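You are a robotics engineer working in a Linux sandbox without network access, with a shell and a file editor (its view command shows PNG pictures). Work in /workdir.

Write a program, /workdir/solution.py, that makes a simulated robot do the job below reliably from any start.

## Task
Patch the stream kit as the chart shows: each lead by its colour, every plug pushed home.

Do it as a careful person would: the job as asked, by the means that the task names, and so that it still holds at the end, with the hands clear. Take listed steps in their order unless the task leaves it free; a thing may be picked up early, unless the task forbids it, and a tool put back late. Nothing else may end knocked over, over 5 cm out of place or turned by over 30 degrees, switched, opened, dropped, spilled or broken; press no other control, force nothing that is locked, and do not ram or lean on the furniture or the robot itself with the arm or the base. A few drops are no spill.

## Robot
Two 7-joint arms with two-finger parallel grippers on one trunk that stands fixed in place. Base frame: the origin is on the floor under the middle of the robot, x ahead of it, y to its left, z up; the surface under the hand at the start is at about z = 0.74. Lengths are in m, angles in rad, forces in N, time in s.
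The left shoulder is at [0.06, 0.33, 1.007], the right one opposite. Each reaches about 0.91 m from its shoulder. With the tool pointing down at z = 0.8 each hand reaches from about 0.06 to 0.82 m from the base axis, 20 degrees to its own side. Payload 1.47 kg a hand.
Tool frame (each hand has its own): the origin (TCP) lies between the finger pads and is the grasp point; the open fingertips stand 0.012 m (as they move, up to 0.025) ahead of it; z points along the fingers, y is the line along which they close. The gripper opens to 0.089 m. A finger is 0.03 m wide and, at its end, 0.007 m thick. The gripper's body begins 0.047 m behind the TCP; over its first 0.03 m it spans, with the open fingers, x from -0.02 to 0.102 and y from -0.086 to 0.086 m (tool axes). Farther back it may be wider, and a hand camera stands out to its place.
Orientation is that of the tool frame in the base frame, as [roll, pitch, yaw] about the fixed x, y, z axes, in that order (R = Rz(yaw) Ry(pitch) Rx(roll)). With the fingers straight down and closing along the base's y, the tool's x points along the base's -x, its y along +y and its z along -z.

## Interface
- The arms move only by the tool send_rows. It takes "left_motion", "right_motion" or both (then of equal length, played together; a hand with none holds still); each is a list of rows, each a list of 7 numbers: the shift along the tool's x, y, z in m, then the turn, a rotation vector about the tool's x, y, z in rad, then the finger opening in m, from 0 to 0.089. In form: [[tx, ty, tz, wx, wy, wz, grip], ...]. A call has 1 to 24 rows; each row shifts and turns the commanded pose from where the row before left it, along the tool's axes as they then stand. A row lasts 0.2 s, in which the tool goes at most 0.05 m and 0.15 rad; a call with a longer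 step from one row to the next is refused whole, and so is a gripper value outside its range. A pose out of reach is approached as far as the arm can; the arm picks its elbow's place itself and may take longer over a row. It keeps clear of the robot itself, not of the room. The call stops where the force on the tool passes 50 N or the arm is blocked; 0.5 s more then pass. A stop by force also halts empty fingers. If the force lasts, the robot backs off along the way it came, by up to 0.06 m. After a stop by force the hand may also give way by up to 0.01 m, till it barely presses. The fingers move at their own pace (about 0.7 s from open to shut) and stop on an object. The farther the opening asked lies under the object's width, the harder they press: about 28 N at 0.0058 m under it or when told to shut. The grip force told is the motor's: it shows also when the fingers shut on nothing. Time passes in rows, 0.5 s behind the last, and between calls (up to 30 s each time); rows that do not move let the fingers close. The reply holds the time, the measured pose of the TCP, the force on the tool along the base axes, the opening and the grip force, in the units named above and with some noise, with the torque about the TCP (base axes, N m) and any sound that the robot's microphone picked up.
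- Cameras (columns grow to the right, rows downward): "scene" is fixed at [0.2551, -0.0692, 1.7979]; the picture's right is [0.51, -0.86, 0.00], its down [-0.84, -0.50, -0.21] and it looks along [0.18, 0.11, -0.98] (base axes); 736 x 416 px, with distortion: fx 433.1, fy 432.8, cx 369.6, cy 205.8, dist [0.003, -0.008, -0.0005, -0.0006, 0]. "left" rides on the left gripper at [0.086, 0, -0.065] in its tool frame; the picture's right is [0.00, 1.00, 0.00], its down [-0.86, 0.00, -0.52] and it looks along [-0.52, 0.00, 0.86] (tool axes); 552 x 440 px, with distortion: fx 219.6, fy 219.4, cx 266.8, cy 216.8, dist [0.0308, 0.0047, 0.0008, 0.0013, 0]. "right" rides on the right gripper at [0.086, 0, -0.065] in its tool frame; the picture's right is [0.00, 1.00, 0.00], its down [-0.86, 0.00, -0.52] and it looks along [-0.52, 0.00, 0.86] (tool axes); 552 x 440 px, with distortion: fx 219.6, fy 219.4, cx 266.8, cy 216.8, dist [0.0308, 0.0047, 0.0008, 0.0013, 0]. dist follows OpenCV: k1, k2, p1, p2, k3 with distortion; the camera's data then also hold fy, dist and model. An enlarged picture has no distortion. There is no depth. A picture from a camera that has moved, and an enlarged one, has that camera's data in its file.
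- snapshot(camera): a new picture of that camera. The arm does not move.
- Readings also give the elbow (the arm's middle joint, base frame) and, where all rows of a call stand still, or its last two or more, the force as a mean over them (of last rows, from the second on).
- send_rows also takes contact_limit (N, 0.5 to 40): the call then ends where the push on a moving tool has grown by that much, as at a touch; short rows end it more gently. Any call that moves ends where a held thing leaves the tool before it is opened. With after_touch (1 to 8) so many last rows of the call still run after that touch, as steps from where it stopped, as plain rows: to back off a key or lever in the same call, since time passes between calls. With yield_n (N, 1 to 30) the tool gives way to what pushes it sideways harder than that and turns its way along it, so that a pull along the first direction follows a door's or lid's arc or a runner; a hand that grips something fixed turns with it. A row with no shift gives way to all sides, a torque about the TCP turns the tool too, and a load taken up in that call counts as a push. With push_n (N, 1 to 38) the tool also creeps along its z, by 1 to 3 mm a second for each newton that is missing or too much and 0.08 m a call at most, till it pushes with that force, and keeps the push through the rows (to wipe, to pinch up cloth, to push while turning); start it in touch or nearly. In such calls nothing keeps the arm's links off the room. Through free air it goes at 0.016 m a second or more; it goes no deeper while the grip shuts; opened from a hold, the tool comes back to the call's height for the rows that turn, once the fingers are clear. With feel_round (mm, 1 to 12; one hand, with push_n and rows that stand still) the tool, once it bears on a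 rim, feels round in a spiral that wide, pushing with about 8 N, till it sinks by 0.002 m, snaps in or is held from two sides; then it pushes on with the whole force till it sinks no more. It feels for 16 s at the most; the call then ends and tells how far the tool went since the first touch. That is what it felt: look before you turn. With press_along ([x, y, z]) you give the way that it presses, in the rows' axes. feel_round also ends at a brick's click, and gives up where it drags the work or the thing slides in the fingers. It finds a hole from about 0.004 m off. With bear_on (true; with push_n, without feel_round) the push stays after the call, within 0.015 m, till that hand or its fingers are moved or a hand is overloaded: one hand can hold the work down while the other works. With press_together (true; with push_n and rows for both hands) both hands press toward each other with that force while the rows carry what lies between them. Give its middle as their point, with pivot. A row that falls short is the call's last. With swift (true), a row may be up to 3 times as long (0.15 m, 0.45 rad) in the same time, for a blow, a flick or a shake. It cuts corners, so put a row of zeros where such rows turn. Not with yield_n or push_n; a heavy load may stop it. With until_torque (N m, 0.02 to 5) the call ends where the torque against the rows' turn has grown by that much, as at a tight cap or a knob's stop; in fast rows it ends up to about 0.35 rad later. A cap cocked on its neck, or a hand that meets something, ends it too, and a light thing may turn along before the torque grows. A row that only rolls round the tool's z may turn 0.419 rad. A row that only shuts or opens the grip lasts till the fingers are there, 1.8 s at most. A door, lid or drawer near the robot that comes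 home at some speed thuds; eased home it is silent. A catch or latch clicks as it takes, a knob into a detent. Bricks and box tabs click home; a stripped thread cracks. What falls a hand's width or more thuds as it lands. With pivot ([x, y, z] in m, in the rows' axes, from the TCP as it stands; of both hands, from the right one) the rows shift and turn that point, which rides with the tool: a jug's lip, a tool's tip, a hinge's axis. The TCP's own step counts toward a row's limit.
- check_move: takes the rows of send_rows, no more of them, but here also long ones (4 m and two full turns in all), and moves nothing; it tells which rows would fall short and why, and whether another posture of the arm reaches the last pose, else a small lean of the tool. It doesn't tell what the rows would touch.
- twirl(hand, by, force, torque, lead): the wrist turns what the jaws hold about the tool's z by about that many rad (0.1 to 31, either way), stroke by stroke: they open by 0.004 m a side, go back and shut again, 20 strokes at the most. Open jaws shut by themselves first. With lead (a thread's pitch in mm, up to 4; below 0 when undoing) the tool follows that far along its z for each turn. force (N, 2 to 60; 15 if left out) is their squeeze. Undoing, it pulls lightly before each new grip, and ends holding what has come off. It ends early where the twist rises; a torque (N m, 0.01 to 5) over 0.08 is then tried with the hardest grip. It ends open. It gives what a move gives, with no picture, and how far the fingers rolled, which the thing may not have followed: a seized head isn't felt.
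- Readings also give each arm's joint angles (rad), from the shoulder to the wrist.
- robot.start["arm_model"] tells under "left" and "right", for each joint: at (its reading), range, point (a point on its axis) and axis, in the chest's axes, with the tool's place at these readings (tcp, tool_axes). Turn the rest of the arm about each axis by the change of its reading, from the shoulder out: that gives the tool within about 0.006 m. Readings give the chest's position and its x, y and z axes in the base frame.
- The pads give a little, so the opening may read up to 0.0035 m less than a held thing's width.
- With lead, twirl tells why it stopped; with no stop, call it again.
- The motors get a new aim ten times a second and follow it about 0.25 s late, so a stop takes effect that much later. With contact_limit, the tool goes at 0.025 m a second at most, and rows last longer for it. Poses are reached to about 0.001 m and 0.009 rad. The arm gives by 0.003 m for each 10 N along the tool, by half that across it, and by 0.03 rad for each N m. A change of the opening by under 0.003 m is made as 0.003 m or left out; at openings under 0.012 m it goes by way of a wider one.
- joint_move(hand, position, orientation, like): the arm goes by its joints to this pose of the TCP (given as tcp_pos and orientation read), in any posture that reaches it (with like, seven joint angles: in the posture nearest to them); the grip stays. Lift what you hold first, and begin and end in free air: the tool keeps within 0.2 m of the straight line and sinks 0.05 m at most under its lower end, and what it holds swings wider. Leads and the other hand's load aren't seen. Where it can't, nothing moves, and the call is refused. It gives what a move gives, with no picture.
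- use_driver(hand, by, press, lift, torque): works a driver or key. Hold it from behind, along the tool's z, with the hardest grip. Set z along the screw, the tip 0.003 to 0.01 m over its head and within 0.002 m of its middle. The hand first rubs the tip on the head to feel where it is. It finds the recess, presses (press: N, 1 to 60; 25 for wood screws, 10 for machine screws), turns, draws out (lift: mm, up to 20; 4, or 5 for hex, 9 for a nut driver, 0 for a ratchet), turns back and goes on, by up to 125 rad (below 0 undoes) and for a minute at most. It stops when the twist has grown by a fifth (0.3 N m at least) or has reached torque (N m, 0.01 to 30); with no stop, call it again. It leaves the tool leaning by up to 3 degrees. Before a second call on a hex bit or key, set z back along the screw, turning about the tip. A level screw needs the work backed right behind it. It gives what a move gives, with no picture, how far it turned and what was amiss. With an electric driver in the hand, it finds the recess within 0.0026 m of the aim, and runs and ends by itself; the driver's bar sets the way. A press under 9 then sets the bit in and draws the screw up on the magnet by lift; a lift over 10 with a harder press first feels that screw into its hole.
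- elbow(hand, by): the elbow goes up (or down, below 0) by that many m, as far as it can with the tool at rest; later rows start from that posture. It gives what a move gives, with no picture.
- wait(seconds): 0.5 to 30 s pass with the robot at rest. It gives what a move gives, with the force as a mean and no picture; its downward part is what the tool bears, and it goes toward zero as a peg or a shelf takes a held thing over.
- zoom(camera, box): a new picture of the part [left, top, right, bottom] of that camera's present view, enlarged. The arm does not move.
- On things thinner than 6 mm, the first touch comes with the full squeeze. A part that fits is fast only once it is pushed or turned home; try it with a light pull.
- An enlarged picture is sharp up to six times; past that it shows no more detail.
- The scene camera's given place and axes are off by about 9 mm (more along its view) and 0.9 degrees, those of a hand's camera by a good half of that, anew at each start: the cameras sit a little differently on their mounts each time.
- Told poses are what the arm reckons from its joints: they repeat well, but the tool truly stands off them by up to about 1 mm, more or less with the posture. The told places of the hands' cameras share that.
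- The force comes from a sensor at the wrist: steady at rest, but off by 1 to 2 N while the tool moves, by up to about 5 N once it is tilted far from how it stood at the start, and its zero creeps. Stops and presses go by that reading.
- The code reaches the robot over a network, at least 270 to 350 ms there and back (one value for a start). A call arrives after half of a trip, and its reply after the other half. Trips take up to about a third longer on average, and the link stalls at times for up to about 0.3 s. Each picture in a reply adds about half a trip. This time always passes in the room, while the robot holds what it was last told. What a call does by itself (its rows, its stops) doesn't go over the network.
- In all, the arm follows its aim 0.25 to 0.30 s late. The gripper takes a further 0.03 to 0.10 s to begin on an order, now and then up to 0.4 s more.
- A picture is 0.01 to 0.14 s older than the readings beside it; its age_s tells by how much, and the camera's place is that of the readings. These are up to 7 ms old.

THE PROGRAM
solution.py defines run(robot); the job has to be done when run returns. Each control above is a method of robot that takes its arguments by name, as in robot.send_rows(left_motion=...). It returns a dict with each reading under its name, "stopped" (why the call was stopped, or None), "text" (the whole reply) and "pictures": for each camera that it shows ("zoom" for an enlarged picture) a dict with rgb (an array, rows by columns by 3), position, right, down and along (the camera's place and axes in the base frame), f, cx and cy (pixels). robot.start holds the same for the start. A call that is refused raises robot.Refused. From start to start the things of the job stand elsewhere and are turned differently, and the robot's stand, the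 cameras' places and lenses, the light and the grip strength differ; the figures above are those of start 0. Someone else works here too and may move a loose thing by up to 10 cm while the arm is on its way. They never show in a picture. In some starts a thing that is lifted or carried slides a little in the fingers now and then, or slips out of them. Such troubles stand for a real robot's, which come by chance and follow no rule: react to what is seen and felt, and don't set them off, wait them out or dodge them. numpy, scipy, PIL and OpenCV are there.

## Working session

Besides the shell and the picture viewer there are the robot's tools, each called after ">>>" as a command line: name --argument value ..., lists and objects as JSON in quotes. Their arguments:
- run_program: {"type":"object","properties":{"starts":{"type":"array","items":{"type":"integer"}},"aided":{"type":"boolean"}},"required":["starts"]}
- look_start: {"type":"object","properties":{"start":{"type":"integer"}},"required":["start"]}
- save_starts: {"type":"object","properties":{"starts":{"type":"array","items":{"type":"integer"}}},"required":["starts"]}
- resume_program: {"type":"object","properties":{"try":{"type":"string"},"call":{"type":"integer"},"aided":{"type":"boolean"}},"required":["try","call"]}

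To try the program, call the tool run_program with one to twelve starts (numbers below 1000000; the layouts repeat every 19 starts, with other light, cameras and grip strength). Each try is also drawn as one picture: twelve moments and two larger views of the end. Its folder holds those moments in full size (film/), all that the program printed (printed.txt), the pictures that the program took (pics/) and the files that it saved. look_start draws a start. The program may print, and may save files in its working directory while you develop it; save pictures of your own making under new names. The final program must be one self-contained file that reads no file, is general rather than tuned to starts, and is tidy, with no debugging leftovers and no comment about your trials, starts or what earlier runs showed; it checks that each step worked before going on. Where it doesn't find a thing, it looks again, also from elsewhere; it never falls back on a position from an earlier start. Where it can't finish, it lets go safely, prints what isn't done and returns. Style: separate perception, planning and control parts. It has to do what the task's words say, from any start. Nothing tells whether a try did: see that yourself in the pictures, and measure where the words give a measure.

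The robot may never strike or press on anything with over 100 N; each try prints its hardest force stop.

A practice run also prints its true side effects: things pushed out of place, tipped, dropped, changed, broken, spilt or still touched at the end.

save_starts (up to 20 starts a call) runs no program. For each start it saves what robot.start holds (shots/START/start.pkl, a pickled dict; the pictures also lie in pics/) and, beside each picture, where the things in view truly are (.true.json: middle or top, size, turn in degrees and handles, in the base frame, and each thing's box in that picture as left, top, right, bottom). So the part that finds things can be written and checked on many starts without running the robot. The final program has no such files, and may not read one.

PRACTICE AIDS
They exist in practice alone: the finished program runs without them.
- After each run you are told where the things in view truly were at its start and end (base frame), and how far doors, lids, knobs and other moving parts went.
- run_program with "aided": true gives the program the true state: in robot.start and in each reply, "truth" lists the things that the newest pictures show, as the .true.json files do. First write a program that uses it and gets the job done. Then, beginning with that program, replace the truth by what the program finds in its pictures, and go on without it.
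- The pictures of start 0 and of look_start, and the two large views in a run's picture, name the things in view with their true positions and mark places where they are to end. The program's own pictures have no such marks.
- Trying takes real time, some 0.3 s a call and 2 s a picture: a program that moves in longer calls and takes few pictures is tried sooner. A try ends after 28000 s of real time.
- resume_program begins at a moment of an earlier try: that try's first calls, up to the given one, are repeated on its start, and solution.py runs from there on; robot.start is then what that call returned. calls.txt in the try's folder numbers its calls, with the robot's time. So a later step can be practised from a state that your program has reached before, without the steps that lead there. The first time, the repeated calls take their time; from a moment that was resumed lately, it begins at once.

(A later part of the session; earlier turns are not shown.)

```bash
cd /workdir/runs/021_start0; grep -v '         \. [sj]' dbg.txt | grep -v '      socket' | cut -c1-260 | head -330
```

```text
[  2    3.4]    detour
[  5   10.9]    detour
[ 25   37.0] CAL right [ 0.5626 -0.1771  0.7853] -0.00030047295768661494 [-3.8525 -2.4548 -4.1386  0.4274 -0.5491  3.1391] 0.12437953708499251 15
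[ 40   60.6] CAL left [ 0.5615 -0.1763  0.784 ] 0.00016339805155140676 [ 6.3486  1.0334 -0.2424  1.571  -2.6254 -6.5794] 0.0984423405014869 18
[ 40   60.6] ===== MODEM NET
[ 49   72.1] SURVEY [ 0.3476 -0.2154  0.7503] [('green', [0.455, -0.14, 0.747], 59, 0, 0.92), ('green', [0.497, -0.162, 0.747], 58, 1, 0.8), ('purple', [0.337, -0.197, 0.748], 96, 2, 0.96), ('purple', [0.36, -0.192, 0.752], 103, -2, 0.95)]
[ 49   72.1] PLAN right lay [ 0.3596 -0.1923  0.7518] width 0.03 slack 0.0 open 0.042 angle 0 cost 0.74 3.3 [-0.74 -0.88  0.98  2.5   0.72  1.32  2.72]
[ 53   91.7]    relook 0.92 moved [-0.1096 -0.0601  0.0097] -1.1
[ 59  105.6] SETBACK the fingers did not close on the plug
[ 59  105.6] ===== MODEM NET
[ 68  122.3] SURVEY [ 0.3484 -0.2044  0.7503] [('green', [0.455, -0.14, 0.748], 60, 0, 0.92), ('green', [0.497, -0.162, 0.747], 58, 0, 0.85), ('purple', [0.337, -0.197, 0.749], 94, 2, 0.95), ('purple', [0.361, -0.166, 0.751], 101, 0, 0.94)]
[ 68  122.3] PLAN right lay [ 0.3366 -0.197   0.7485] width 0.03 slack 0.0 open 0.048 angle 0 cost 0.68 3.2 [-0.82 -1.2   0.98  2.56  0.88  1.55  2.72]
[ 72  142.4]    relook 0.92 moved [-1.916  -0.2753  0.014 ] 1.1
[ 78  157.1] SETBACK the fingers did not close on the plug
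[ 78  157.1] ===== MODEM NET
[ 87  173.8] SURVEY [ 0.3471 -0.1953  0.7503] [('yellow', [0.407, -0.068, 0.757], 89, 28, 0.45), ('green', [0.455, -0.14, 0.748], 59, 0, 0.92), ('green', [0.497, -0.162, 0.748], 58, 1, 0.88), ('purple', [0.334, -0.18, 0.749], 93, 1, 0.96), ('purple', [0.361, -
[ 87  173.8] PLAN right lay [ 0.3342 -0.1802  0.7485] width 0.03 slack 0.0 open 0.048 angle 0 cost 0.68 3.26 [-0.87 -1.31  1.    2.53  0.96  1.65  2.71]
[ 91  194.2]    relook 0.91 moved [-1.7949 -0.0449  0.012 ] 0.2
[ 97  209.5] SETBACK the fingers did not close on the plug
[ 97  209.5] ===== MODEM NET
[106  225.6] SURVEY [ 0.3468 -0.1927  0.7503] [('yellow', [0.407, -0.068, 0.756], 90, 27, 0.49), ('green', [0.455, -0.14, 0.748], 59, 0, 0.92), ('green', [0.497, -0.162, 0.748], 58, 0, 0.88), ('purple', [0.334, -0.169, 0.749], 95, 1, 0.95), ('purple', [0.361, 
[106  225.6] PLAN right lay [ 0.3609 -0.1662  0.7515] width 0.03 slack 0.0 open 0.048 angle 0 cost 1.05 3.7 [-0.81 -0.9   1.06  2.43  0.78  1.35  2.73]
[110  245.7]    relook 0.92 moved [-0.9905  0.0839  0.0107] -0.5
[116  259.8] SETBACK the fingers did not close on the plug
[116  259.8] ===== MODEM NET
[125  275.9] SURVEY [ 0.348  -0.1825  0.7503] [('yellow', [0.408, -0.065, 0.757], 97, 27, 0.55), ('green', [0.454, -0.138, 0.748], 55, -1, 0.92), ('green', [0.497, -0.162, 0.748], 58, 0, 0.9), ('purple', [0.333, -0.166, 0.749], 90, 1, 0.95), ('purple', [0.364,
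[125  275.9] PLAN right lay [ 0.3635 -0.1432  0.7486] width 0.03 slack 0.0 open 0.048 angle 0 cost 0.74 3.73 [-0.96 -1.21  1.11  2.38  1.    1.6   2.73]
[129  296.3]    relook 0.91 moved [-0.9406 -0.0369  0.032 ] 0.5
[137  322.6] ===== MODEM NET
[146  338.3] SURVEY [ 0.3337 -0.2051  0.7503] [('green', [0.454, -0.138, 0.748], 54, -1, 0.92), ('green', [0.497, -0.162, 0.748], 58, 1, 0.73), ('purple', [0.334, -0.177, 0.748], 92, 1, 0.95), ('purple', [0.479, -0.256, 0.748], 50, 0, 0.93)]
[146  338.3] PLAN right plug [ 0.4792 -0.2557  0.7475] width 0.015 slack 0.0 open 0.033 angle 37 cost 0.24 1.4 [ 0.04 -0.34 -0.16  2.71  1.39  0.7  -2.1 ]
[150  348.3]    relook 0.96 moved [ 0.4838 -0.4209 -0.0117] 1.1
[154  353.6]    held shut 0.81 False dtip [-0.007   0.0279  0.3965] dang -1.3
[156  357.7]    held lifted 0.86 False dtip [-0.3897  0.1732  0.5598] dang -2.1
[157  357.7]    carry 270 1.1
[160  377.7]    held carried 0.67 False dtip [ 1.5618  0.3525 -0.944 ] dang 2.2
[163  381.9]    held hover 0.74 False dtip [ 1.1451  0.4143 -0.7695] dang 1.4
[163  381.9]    socket off [0. 0. 0.] 0 []
[165  385.7]    probe [-0.1432 -0.6938 -3.2058]
[166  403.1]    felt [-0.2552 -1.4836 -8.0709]
[167  403.1]    held entered 0.54 False dtip [-0.1744  0.4839  0.5227] dang -1.2
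[168  405.8]    push 13 [-3.3 -2.8 12.8] -0.2 False
[169  407.9]    push 18 [-3.7 -1.9 18.1] -0.8 False
[170  409.9]    push 23 [-2.4 -0.2 23.7] -4.4 True
[173  414.0]    held home 0.51 False dtip [-0.3949  0.4064  0.3936] dang -1.2
[176  418.6]       standing purple 0.94 [ 0.8922 -0.233  -0.4561]
[176  418.6]    JUDGE MODEM NET 0.94 -0.5
[177  423.0] ===== SCREEN IN
[186  435.6] SURVEY [ 0.4756 -0.1745  0.7503] [('yellow', [0.409, -0.059, 0.749], 92, 7, 0.68), ('green', [0.454, -0.138, 0.748], 54, -2, 0.93), ('green', [0.497, -0.162, 0.748], 58, 0, 0.92), ('purple', [0.334, -0.191, 0.749], 125, -6, 0.93)]
[186  435.6] PLAN right plug [ 0.4966 -0.162   0.7476] width 0.015 slack 0.0 open 0.033 angle 30 cost 0.23 0.67 [ 0.68 -0.21 -0.57  2.61  1.63  0.66 -2.31]
[190  447.0]    relook 0.93 moved [ 0.3746  0.0862 -0.0082] 0.1
[194  452.2]    held shut 0.55 False dtip [-0.2611  1.5911  0.1323] dang -1.4
[196  456.2]    held lifted 0.7 False dtip [ 0.5531 -0.015  -0.4423] dang -1.1
[197  456.2]    carry 112 0.31
[200  474.1]    held carried 0.73 False dtip [ 1.1925  0.0621 -0.6287] dang -0.3
[203  478.2]    held hover 0.69 False dtip [ 1.3116 -0.0687 -0.7608] dang -0.2
[203  478.2]    socket off [-0.213   0.3392  0.1094] 2 []
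[205  481.6]    probe [-0.1698 -0.0078 -5.8541]
[206  481.6]    held entered 0.6 False dtip [-0.2908 -0.0187  0.369 ] dang -2.2
[207  484.2]    push 13 [-2.  -1.3  9.6] -14.2 False
[208  486.3]    push 13 [-2.7 -1.2 11.5] -2.4 False
[209  488.4]    push 13 [-1.1 -0.9 11. ] -3.1 False
[210  490.4]    push 13 [ 1.  -0.5  9.6] -4.5 True
[213  494.5]    held home 0.49 False dtip [-1.3253  0.486   0.1447] dang -3.9
[216  499.0]       standing green 0.92 [-0.4988  0.1233 -0.9073]
[216  499.0]    JUDGE SCREEN IN 0.92 -0.9
[217  503.4] ===== ENCODER NET
[226  514.5] SURVEY [ 0.3391 -0.2143  0.7503] [('green', [0.448, -0.107, 0.748], 94, 2, 0.89), ('purple', [0.334, -0.183, 0.748], 131, 0, 0.97)]
[226  514.5] PLAN right plug [ 0.3342 -0.1832  0.7476] width 0.015 slack 0.0 open 0.033 angle 30 cost 2.08 2.3 [ 1.66 -1.08 -1.56  2.31 -0.11  1.37 -1.82]
[230  523.9]    relook 0.96 moved [-0.5415 -0.4643 -0.    ] 0.4
[234  529.1]    held shut 0.76 True dtip [-0.6098  0.0039  0.9426] dang -6.1
[236  533.2]    held lifted 0.79 True dtip [-0.9837  0.1251  1.1671] dang -6.1
[241  550.3] SETBACK the arm cannot bring the plug to its socket like this
[241  550.3] ===== ENCODER NET
[250  562.0] SURVEY [ 0.3339 -0.2073  0.7503] [('green', [0.448, -0.106, 0.748], 93, 0, 0.94), ('purple', [0.333, -0.181, 0.748], 131, 0, 0.96)]
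[250  562.0] PLAN left lay [ 0.3329 -0.1806  0.7475] width 0.015 slack 0.0 open 0.033 angle -90 cost 0.0 2.97 [ 0.69  0.44  0.47  1.63 -0.22  1.12  0.37]
[255  575.4]    relook 0.94 moved [-0.7686 -0.6383  0.002 ] 0.0
[263  598.0] ===== ENCODER NET
[273  611.1] SURVEY [ 0.3679 -0.2561  0.7503] [('purple', [0.369, -0.235, 0.748], 111, 0, 0.96)]
[273  611.1] PLAN right plug [ 0.3694 -0.2346  0.7476] width 0.015 slack 0.0 open 0.033 angle 30 cost 0.11 0.28 [ 1.37 -1.04 -1.54  2.39 -0.04  1.23 -1.8 ]
[277  620.6]    relook 0.96 moved [-0.4143 -0.016  -0.0064] 0.1
[281  625.9]    held shut 0.78 False dtip [ 0.1723  0.108  -2.2589] dang -3.6
[283  630.0]    held lifted 0.8 False dtip [ 0.4703  0.5621 -2.3042] dang -2.6
[284  630.0]    carry 90 0.0
[287  646.4]    held carried 0.73 False dtip [ 2.6161  0.0358 -3.1562] dang 1.8
[290  650.5]    held hover 0.73 False dtip [ 2.39   -0.4404 -3.239 ] dang 1.9
[290  650.5]    socket off [-0.2847 -0.1124 -0.264 ] 2 []
[292  653.9]    probe [ 0.1294 -0.8898 -4.7211]
[293  653.9]    held entered 0.66 False dtip [-3.6832  0.0316  0.3341] dang -7.9
[294  656.6]    push 13 [-4.3 -0.2  9.6] -6.4 False
[295  658.6]    push 13 [-1.9 -0.7 13.4] -0.7 False
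[296  660.7]    push 18 [-3.2 -1.  17.4] -2.6 True
[299  664.8]    held home 0.48 False dtip [-1.245  -0.2811 -1.5693] dang -5.1
[302  669.8]       standing purple 0.95 [ 0.8265  0.2907 -0.5422]
[302  669.8]    JUDGE ENCODER NET 0.95 -0.5
[303  674.2] ===== ENCODER IN
[312  684.5] SURVEY [ 0.3892 -0.077   0.7503] [('yellow', [0.411, -0.047, 0.747], 110, 0, 0.91), ('yellow', [0.366, -0.052, 0.747], 111, 0, 0.91), ('green', [0.447, -0.106, 0.748], 93, 0, 0.92)]
[312  684.5] PLAN right plug [ 0.3656 -0.0524  0.7474] width 0.015 slack 0.0 open 0.033 angle 30 cost 0.08 0.48 [ 0.38 -0.   -0.17  2.41  1.09  1.29 -2.38]
[316  694.6]    relook 0.93 moved [-0.189  0.069 -0.008] -0.1
[320  699.9]    held shut 0.64 False dtip [-0.196  -0.3608 -1.3584] dang -2.1
[322  703.9]    held lifted 0.75 False dtip [-0.4194 -0.1284  0.1796] dang -1.6
[323  703.9]    carry 95 0.0
[325  723.5]    held carried 0.73 False dtip [ 0.2842  0.1153 -1.4497] dang -1.5
[328  727.7]    held hover 0.71 False dtip [ 0.3403 -0.1937 -1.3462] dang -1.7
[328  727.7]    socket off [-0.1364 -0.2996 -0.3175] 2 []
[330  731.0]    probe [ 0.0798 -0.1047 -5.6236]
[331  731.0]    held entered 0.66 False dtip [-0.953  -0.1465 -0.0569] dang -2.8
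[332  733.6]    push 13 [-4.4 -2.2 12.9] -12.4 False
[333  735.7]    push 13 [-2.5 -1.3 12.7] -1.4 False
[334  737.7]    push 18 [-3.3 -2.9 18. ] -1.3 False
[335  739.8]    push 23 [-0.6 -1.  17. ] -10.2 True
[338  743.9]    held home 0.56 False dtip [-0.9515  0.1554 -0.4471] dang -2.5
[341  748.4]       standing yellow 0.87 [ 1.5624  0.6636 -0.5625]
[341  748.4]    JUDGE ENCODER IN 0.87 -0.6
[342  752.8] ===== SWITCHER VIEW
[351  765.3] SURVEY [ 0.4815 -0.1701  0.7503] [('yellow', [0.426, -0.081, 0.748], 117, 0, 0.91), ('green', [0.482, -0.138, 0.751], 82, -10, 0.93)]
[351  765.3] PLAN right plug [ 0.4819 -0.1385  0.7507] width 0.015 slack 0.0 open 0.033 angle 42 cost 1.47 1.93 [ 0.16 -0.11  0.01  2.39  0.89  0.86 -1.85]
[355  774.5]    relook 0.92 moved [ 0.185   0.2268 -0.0206] 0.3
[359  779.7]    held shut 0.57 False dtip [-0.5164 -1.7502 -0.3974] dang 0.5
[361  783.8]    held lifted 0.8 False dtip [-1.2392  1.2773 -0.0864] dang -0.9
[362  783.8]    carry 95 0.1
[364  796.5]    held carried 0.72 False dtip [-0.5295  1.5046 -0.2293] dang 0.1
[367  800.7]    held hover 0.76 False dtip [-0.8508  1.4596 -0.18  ] dang 0.0
[367  800.7]    socket off [-0.4858 -0.0768 -0.1331] 1 []
[369  804.2]    probe [-0.1182 -0.5685 -6.5125]
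[370  804.2]    held entered 0.7 False dtip [-2.6902  0.4344  1.1696] dang -1.7
[371  806.8]    push 13 [-2.  -0.7  9.4] -15.4 False
[372  808.9]    push 13 [-2.3 -0.4  9.1] -6.1 False
[373  810.9]    push 13 [-2.  -0.5 13.1] -3.7 True
[376  815.0]    held home 0.56 False dtip [-1.2192 -0.5293  0.1502] dang -0.3
[379  820.4]       standing green 0.9 [ 0.6276  0.5238 -1.4775]
[379  820.4]    JUDGE SWITCHER VIEW 0.9 -1.5
[380  824.8] ===== SWITCHER PGM
[389  837.2] SURVEY [ 0.4407 -0.1225  0.7503] [('yellow', [0.44, -0.096, 0.748], 122, 1, 0.91)]
[389  837.2] PLAN right plug [ 0.4398 -0.0956  0.7475] width 0.015 slack 0.0 open 0.038 angle 31 cost 1.99 2.42 [ 0.16  0.14 -0.11  2.23  1.05  1.37 -2.38]
[393  846.4]    relook 0.92 moved [-0.2609  0.0518 -0.0034] 0.4
[397  851.6]    held shut 0.65 False dtip [0.4748 0.144  2.1692] dang -1.5
[399  855.7]    held lifted 0.74 False dtip [0.2441 0.2048 2.1716] dang -1.7
[400  855.7]    carry 95 0.02
[402  869.4]    held carried 0.71 False dtip [1.1833 0.1624 1.0617] dang -1.8
[405  873.6]    held hover 0.73 False dtip [1.3062 0.053  0.7854] dang -1.9
[405  873.6]    socket off [-0.428   0.0039 -0.0513] 2 []
[407  877.0]    probe [-0.2887  0.1807 -6.3279]
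[408  877.0]    held entered 0.61 False dtip [1.4881 0.0956 1.6742] dang -0.6
[409  879.7]    push 13 [-4.4 -3.2 12.3] -9.9 False
[410  881.9]    push 13 [-1.1 -1.1 10.2] -3.4 False
[411  883.9]    push 13 [-1.  -0.7 10.6] -3.5 False
[412  886.0]    push 13 [ 0.4  0.  10.7] -3.2 False
[413  888.1]    push 13 [-1.9 -1.4 13.2] -2.2 True
[416  892.2]    held home 0.52 False dtip [ 0.2183 -0.035   1.3826] dang -3.5
[419  896.8]       standing yellow 0.91 [ 1.3545  0.4624 -1.1166]
[419  896.8]    JUDGE SWITCHER PGM 0.91 -1.1
[420  901.2] ===== SWITCHER IN 3
[430  915.8] SURVEY [0.3975 0.2415 0.749 ] [('red', [0.471, 0.294, 0.746], 63, 0, 0.92), ('red', [0.513, 0.272, 0.746], 66, 0, 0.91), ('blue', [0.416, 0.278, 0.747], 122, -2, 0.9), ('blue', [0.375, 0.261, 0.747], 121, -1, 0.9)]
[430  915.8] PLAN left plug [0.4163 0.2782 0.747 ] width 0.015 slack 0.0 open 0.033 angle 35 cost 0.17 0.52 [ 0.47  0.34 -0.    1.85 -0.43  1.78  2.7 ]
[434  927.5]    relook 0.92 moved [-0.3619  0.8699 -0.0177] 0.1
[438  932.8]    held shut 0.56 False dtip [-0.7212 -1.1072 -0.9127] dang -2.5
[440  936.9]    held lifted 0.71 False dtip [-0.8255  0.7106 -0.9897] dang -2.1
[441  936.9]    carry 95 0.02
[444  959.9]    held carried 0.64 False dtip [ 0.7436 -0.1353 -3.4477] dang -1.6
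[447  964.1]    held hover 0.65 False dtip [ 0.7653 -0.3337 -3.2034] dang -1.7
[447  964.1]    socket off [-0.0959  0.2408 -0.3175] 1 []
[449  967.4]    probe [ 0.1504 -1.5272 -4.6268]
[450  967.4]    held entered 0.61 False dtip [-2.2664 -0.4358 -1.7787] dang -6.4
[451  970.1]    push 13 [-0.8 -0.4  5.7] -13.3 False
[452  972.1]    push 13 [-2.8 -0.5 12.1] -3.9 False
[453  974.2]    push 13 [-2.1  0.  12.6] -0.1 False
[454  976.2]    push 18 [-1.8  0.6 14.3] -4.0 False
[455  978.3]    push 18 [-1.  -0.5 15.2] -4.0 False
[456  980.4]    push 18 [-1.5 -0.1 16.9] -3.0 True
[459  984.5]    held home 0.5 False dtip [-0.7379 -1.0594 -2.7252] dang -3.4
[462  989.0]       standing blue 0.25 [ 0.3123 -0.3422 -0.1645]
[463  993.4] ===== SWITCHER IN 3
[472 1003.4] SURVEY [0.4183 0.1278 0.749 ] [('blue', [0.415, 0.16, 0.746], 114, 0, 0.88), ('blue', [0.562, 0.042, 0.801], 149, -86, 0.64)]
[472 1003.4] PLAN left plug [0.4154 0.1599 0.7461] width 0.015 slack 0.0 open 0.033 angle 30 cost 0.24 0.66 [ 0.83  0.6  -0.13  1.51 -0.37  1.98  2.69]
[476 1012.7]    relook 0.91 moved [ 0.0671  0.9449 -0.0119] 0.0
[480 1018.0]    held shut 0.58 False dtip [-0.4274 -1.5592 -0.656 ] dang -3.1
[482 1022.0]    held lifted 0.7 False dtip [ 1.0072  0.5767 -1.0311] dang -0.7
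[483 1022.0]    carry 95 0.08
[485 1039.6]    held carried 0.67 False dtip [ 2.1756  0.0827 -2.8346] dang -0.5
[488 1043.1]    held hover 0.67 False dtip [ 3.3571 -1.1895 -3.4612] dang 1.0
[488 1043.1]    socket off [0. 0. 0.] 0 []
[490 1046.3]    probe [-5.1033 -0.2309 27.7085]
[491 1053.3]    felt [-7.7692 -2.8831 11.0936]
[494 1057.3]    probe [-6.1236 -0.8924 11.7721]
[495 1066.3]    felt [-6.3898  3.0592 -1.0199]
[501 1088.6] SETBACK the plug did not find the socket's mouth
[501 1088.6] ===== SWITCHER IN 3
[508 1097.0] SURVEY [ 0.5907 -0.0079  0.749 ] []
[514 1104.9] SURVEY [0.4251 0.1302 0.749 ] [('blue', [0.422, 0.16, 0.747], 125, 1, 0.9), ('blue', [0.561, 0.042, 0.802], 136, -83, 0.67)]
[514 1104.9] PLAN left plug [0.4224 0.1595 0.7466] width 0.015 slack 0.0 open 0.033 angle 38 cost 2.47 2.89 [ 0.88  0.6  -0.32  1.47 -0.17  1.95  2.72]
[518 1115.0]    relook 0.91 moved [-0.2802  1.07   -0.011 ] -0.3
[522 1120.3]    held shut 0.63 False dtip [-0.9708 -0.1969  0.0498] dang -2.1
[524 1124.4]    held lifted 0.73 False dtip [-0.9764 -0.2364 -0.1593] dang -2.1
[525 1124.4]    carry 95 0.04
[527 1141.5]    held carried 0.7 False dtip [ 0.6628 -1.078  -2.1095] dang -1.5
[530 1145.0]    held hover 0.7 False dtip [ 2.2027 -1.487  -4.4903] dang 1.0
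[530 1145.0]    socket off [0. 0. 0.] 0 []
[532 1148.2]    probe [-4.9879 -0.9585 25.5686]
[533 1160.1]    felt [-10.5358  -5.5226  -0.9631]
[536 1164.0]    probe [-9.3974 -3.4026  3.005 ]
[537 1181.7]    felt [-10.7469  -4.8772  -2.8331]
[543 1203.5] SETBACK the plug did not find the socket's mouth
[543 1203.5] ===== SWITCHER IN 3
[550 1214.3] SURVEY [ 0.5901 -0.0087  0.749 ] []
[556 1223.1] SURVEY [0.4316 0.1297 0.749 ] [('blue', [0.428, 0.159, 0.746], 135, 1, 0.9), ('blue', [0.561, 0.041, 0.801], 103, -83, 0.64)]
[556 1223.1] PLAN left lay [0.4278 0.1585 0.7464] width 0.015 slack 0.0 open 0.033 angle 63 cost 0.14 2.6 [ 1.55 -1.   -1.16  2.63 -1.1   0.82 -2.8 ]
[560 1240.9]    relook 0.75 moved [ 0.294   1.1354 -0.008 ] -1.0
[568 1263.0] ===== SWITCHER IN 3
[575 1276.8] SURVEY [0.598  0.0044 0.749 ] []
[581 1286.4] SURVEY [0.392  0.0695 0.749 ] [('blue', [0.387, 0.097, 0.746], 159, 1, 0.9)]
[581 1286.4] PLAN left plug [0.3869 0.0969 0.7462] width 0.015 slack 0.0 open 0.033 angle 38 cost 0.45 0.97 [ 1.22  1.05 -1.23  1.28  0.66  2.31  2.75]
[581 1286.4]    detour
[587 1299.8]    relook 0.92 moved [-0.6219  0.659  -0.013 ] 0.0
[591 1305.0]    held shut 0.58 False dtip [-0.6758  0.1846  0.1095] dang -2.1
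[593 1309.0]    held lifted 0.71 False dtip [-0.3011  1.6991 -0.3414] dang -1.8
[594 1309.0]    carry 95 0.06
[596 1324.7]    held carried 0.72 False dtip [ 0.8342 -0.8062 -1.9229] dang -1.2
[599 1328.2]    held hover 0.75 False dtip [ 1.8429 -1.4513 -2.8101] dang 0.5
[599 1328.2]    socket off [0. 0. 0.] 0 []
[601 1331.4]    probe [-4.8256 -0.6536 27.6692]
[602 1336.0]    felt [-7.3212  1.3415  8.6374]
[605 1340.2]    probe [-3.4194  3.9135  5.3778]
[606 1358.3]    felt [-12.2111   5.3711  -4.7402]
[607 1358.3]    held entered 0.54 False dtip [-2.0155 -0.7506 -2.2114] dang 1.6
[608 1360.9]    push 13 [ 0.4 -2.1 11.8] -0.2 False
[609 1363.0]    push 18 [-0.1 -4.6 17.6] -1.7 False
[610 1365.1]    push 18 [ 0.5 -3.7 17.6] -0.1 False
[611 1367.2]    push 23 [-1.7 -2.5 21.7] -1.1 False
[612 1369.2]    push 28 [-4.2 -2.3 28.2] -0.7 False
[613 1371.3]    push 33 [-3.1 -1.9 32.7] -0.2 False
[614 1373.3]    push 38 [-4.4 -0.7 37.8] -0.3 False
[615 1377.2]    rock 38 [-4.3  4.  38.5] False
[616 1381.1]    rock 38 [-5.5  3.5 39.5] False
[619 1385.2]    held home 0.46 False dtip [0.5558 1.3714 4.6654] dang -3.1
[622 1389.7]       standing blue 0.32 [-0.3246 -0.6476 -2.3735]
[623 1394.1] ===== SWITCHER IN 3
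[630 1403.2] SURVEY [0.575  0.0237 0.749 ] []
[639 1418.9] SETBACK no plug could be taken
[639 1418.9] ===== SWITCHER IN 3
[647 1431.2] SURVEY [0.5772 0.0222 0.7503] [('blue', [0.539, 0.073, 0.796], 111, -10, 0.9), ('blue', [0.563, 0.041, 0.799], 51, 7, 0.61)]
[647 1431.2] PLAN left plug [0.5389 0.0733 0.7962] width 0.015 slack 0.0 open 0.033 angle 42 cost 0.6 1.11 [ 0.73  0.93 -0.15  0.67 -0.28  2.09  2.46]
[652 1445.2]    relook 0.91 moved [-1.0202  1.0101 -0.0191] 0.4
[656 1450.4]    held shut 0.57 False dtip [-3.2809 -1.1303  3.2239] dang -5.7
[658 1454.5]    held lifted 0.61 False dtip [-0.5318 -1.128   1.7138] dang -1.6
[659 1454.5]    carry 95 0.06
[661 1465.3]    held carried 0.69 False dtip [-0.0442  0.5094 -0.3635] dang -1.5
[664 1468.8]    held hover 0.55 False dtip [-3.4658 -0.9017  1.5256] dang -4.7
[664 1468.8]    socket off [0. 0. 0.] 0 []
[666 1472.0]    probe [-4.5309 -1.6325 27.2966]
[667 1476.7]    felt [-8.3596 -3.22    8.7863]
[670 1480.7]    probe [-7.4125 -2.1308 12.0758]
[671 1488.7]    felt [-9.7267 -3.8726 -1.6805]
[677 1505.4] SETBACK the plug did not find the socket's mouth
[677 1505.4] ===== SWITCHER IN 2
[686 1516.5] SURVEY [0.4993 0.2544 0.749 ] [('red', [0.474, 0.292, 0.746], 79, 1, 0.92), ('red', [0.523, 0.27, 0.746], 89, 1, 0.83)]
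[686 1516.5] PLAN left plug [0.4745 0.292  0.7463] width 0.015 slack 0.0 open 0.033 angle 38 cost 0.53 0.81 [ 0.42  0.09  0.14  2.22 -0.87  1.38  2.37]
[690 1526.9]    relook 0.93 moved [ 0.3789  0.5884 -0.0037] 0.2
[694 1532.1]    held shut 0.57 False dtip [-1.9051  0.9397  0.7908] dang -3.4
[696 1536.3]    held lifted 0.78 False dtip [-0.3892 -1.7059 -0.4766] dang -1.5
[697 1536.3]    carry 95 0.04
[700 1557.6]    held carried 0.66 False dtip [ 4.3919 -0.7014 -4.5502] dang 3.2
[703 1561.7]    held hover 0.7 False dtip [ 0.3005 -0.9463 -2.1192] dang -1.1
[703 1561.7]    socket off [-0.1919  0.2558 -0.389 ] 1 []
[705 1565.1]    probe [ 0.4338 -1.2732 -6.2115]
[706 1565.1]    held entered 0.61 False dtip [ 0.3624 -0.4131 -1.6415] dang -1.8
[707 1567.7]    push 13 [ 0.2 -1.7  7.2] -10.9 False
[708 1569.8]    push 13 [-2.2 -0.6 12.5] -2.5 False
[709 1571.9]    push 13 [-3.3 -0.3 13.7] -0.8 False
[710 1573.9]    push 18 [-3.  -0.5 18.2] -1.0 False
[711 1576.0]    push 23 [-0.4 -0.7 15.7] -9.8 True
[714 1580.1]    held home 0.52 False dtip [ 5.1172 -1.0971 -5.4658] dang 4.6
[717 1584.6]       standing red 0.92 [ 0.4979  0.268  -0.5114]
[717 1584.6]    JUDGE SWITCHER IN 2 0.92 -0.5
[718 1589.0] ===== CROWD CAM OUT
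[725 1597.6] SURVEY [0.5296 0.0383 0.749 ] [('blue', [0.491, 0.093, 0.746], 143, 0, 0.88)]
[725 1597.6] PLAN left lay [0.4907 0.0925 0.7462] width 0.015 slack 0.0 open 0.033 angle 64 cost 0.14 2.7 [ 1.91 -0.66 -1.38  2.39 -1.03  0.65 -2.59]
[729 1615.1]    relook 0.77 moved [ 1.2296 -0.1109  0.0081] -1.2
[737 1637.3] ===== CROWD CAM OUT
[744 1650.7] SURVEY [ 0.5889 -0.      0.749 ] []
[750 1657.8] SURVEY [0.4333 0.0926 0.749 ] [('red', [0.518, 0.207, 0.762], 106, 35, 0.54), ('blue', [0.428, 0.121, 0.746], 151, 0, 0.9), ('blue', [0.567, 0.048, 0.796], 106, 57, 0.55)]
[750 1657.8] PLAN left plug [0.4277 0.121  0.7461] width 0.015 slack 0.0 open 0.038 angle 44 cost 2.38 2.74 [ 1.04  0.7  -0.63  1.37  0.11  1.96  2.74]
[754 1667.2]    relook 0.91 moved [-0.3021  0.6514 -0.0135] 0.2
[758 1672.4]    held shut 0.64 False dtip [ 1.5535 -0.5719  1.5981] dang -1.7
[760 1676.5]    held lifted 0.74 False dtip [ 1.5966 -0.5711  1.5346] dang -1.6
[761 1676.5]    carry 95 0.16
[764 1693.6]    held carried 0.72 False dtip [ 2.6256 -1.7738 -0.5235] dang -0.8
[767 1697.7]    held hover 0.8 False dtip [ 2.317  -1.4932 -0.1958] dang -0.9
[767 1697.7]    socket off [ 0.5033 -0.1317  0.3962] 1 []
[769 1701.0]    probe [ 0.34    0.5294 -5.7712]
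[770 1701.0]    held entered 0.65 False dtip [ 1.4402 -0.5917  1.1868] dang -2.7
[771 1703.6]    push 13 [-1.  -1.5 10.5] -10.5 False
[772 1705.6]    push 13 [-1.3 -0.7 12.7] -1.7 False
[773 1707.7]    push 13 [-0.4 -0.6 13.9] -0.5 False
[774 1709.8]    push 18 [ 0.  -0.9 11.8] -5.4 False
[775 1711.9]    push 18 [-2.6  0.6 19.3] -5.2 True
[778 1716.0]    held home 0.56 False dtip [ 3.2017 -0.6329 -1.3724] dang 0.4
[781 1720.5]       standing blue 0.45 [-1.1382  0.0229  0.1582]
[781 1720.5]    JUDGE CROWD CAM OUT 0.45 0.2
[782 1725.0] ===== STAGE CAM OUT
[791 1736.3] SURVEY [0.5189 0.1957 0.749 ] [('red', [0.519, 0.22, 0.746], 98, 0, 0.87)]
[791 1736.3] PLAN left lay [0.5201 0.22   0.7449] width 0.0046 slack 0.016 open 0.033 angle 90 cost 2.83 5.77 [ 0.15  0.1   0.17  2.05 -0.02  0.99  1.58]
[802 1771.1] ===== STAGE CAM OUT
[812 1786.8] SETBACK no plug could be taken
[812 1786.8] ===== STAGE CAM OUT
[822 1802.0] SETBACK no plug could be taken
[822 1802.0] ===== STAGE CAM OUT
[832 1817.9] SETBACK no plug could be taken
[832 1817.9] ===== STAGE CAM OUT
[841 1832.0] SURVEY [0.4806 0.1817 0.749 ] [('red', [0.48, 0.209, 0.746], 99, 0, 0.93), ('blue', [0.332, 0.148, 0.747], 74, 0, 0.9)]
[841 1832.0] PLAN left plug [0.4802 0.2094 0.7462] width 0.015 slack 0.0 open 0.038 angle 44 cost 1.59 1.77 [ 0.42  0.24  0.25  1.96 -0.71  1.5   2.41]
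[845 1842.2]    relook 0.93 moved [0.2982 0.8596 0.0154] 0.2
[849 1848.2]    held shut 0.65 False dtip [-0.8643 -0.9079  2.1787] dang -3.3
[851 1852.3]    held lifted 0.75 False dtip [-0.9018 -0.6053  2.2435] dang -3.5
[852 1852.3]    carry 95 0.12
[855 1870.4]    held carried 0.59 False dtip [ 3.3465 -0.9463 -4.2482] dang 4.9
[858 1874.5]    held hover 0.63 False dtip [ 3.5446 -0.738  -4.1458] dang 5.0
[858 1874.5]    socket off [-0.2553 -0.3439  0.4079] 1 []
[860 1877.9]    probe [ 0.273  -0.5766 -2.6656]
[861 1895.4]    felt [  1.4392   4.5663 -10.7882]
[862 1895.4]    held entered 0.44 False dtip [ 3.005  -0.7984 -4.905 ] dang 2.3
[863 1898.0]    push 13 [-4.3 -0.7 12.9] -0.4 False
[864 1900.1]    push 18 [-2.5 -2.8 17.6] -1.9 False
[865 1902.1]    push 18 [-1.9 -2.5 17.1] -1.1 False
[866 1904.2]    push 23 [-3.1  0.   7.8] -19.7 False
[867 1906.2]    push 23 [-6.8 -1.3 22.4] -0.1 False
[868 1908.3]    push 28 [-3.7 -1.4 26.7] 0.0 False
[869 1910.4]    push 33 [-3.2 -1.  33.2] 0.0 False
[870 1912.4]    push 38 [-2.6 -0.7 36.6] 0.0 False
[871 1916.3]    rock 38 [-3.4 -1.9 40.1] False
```

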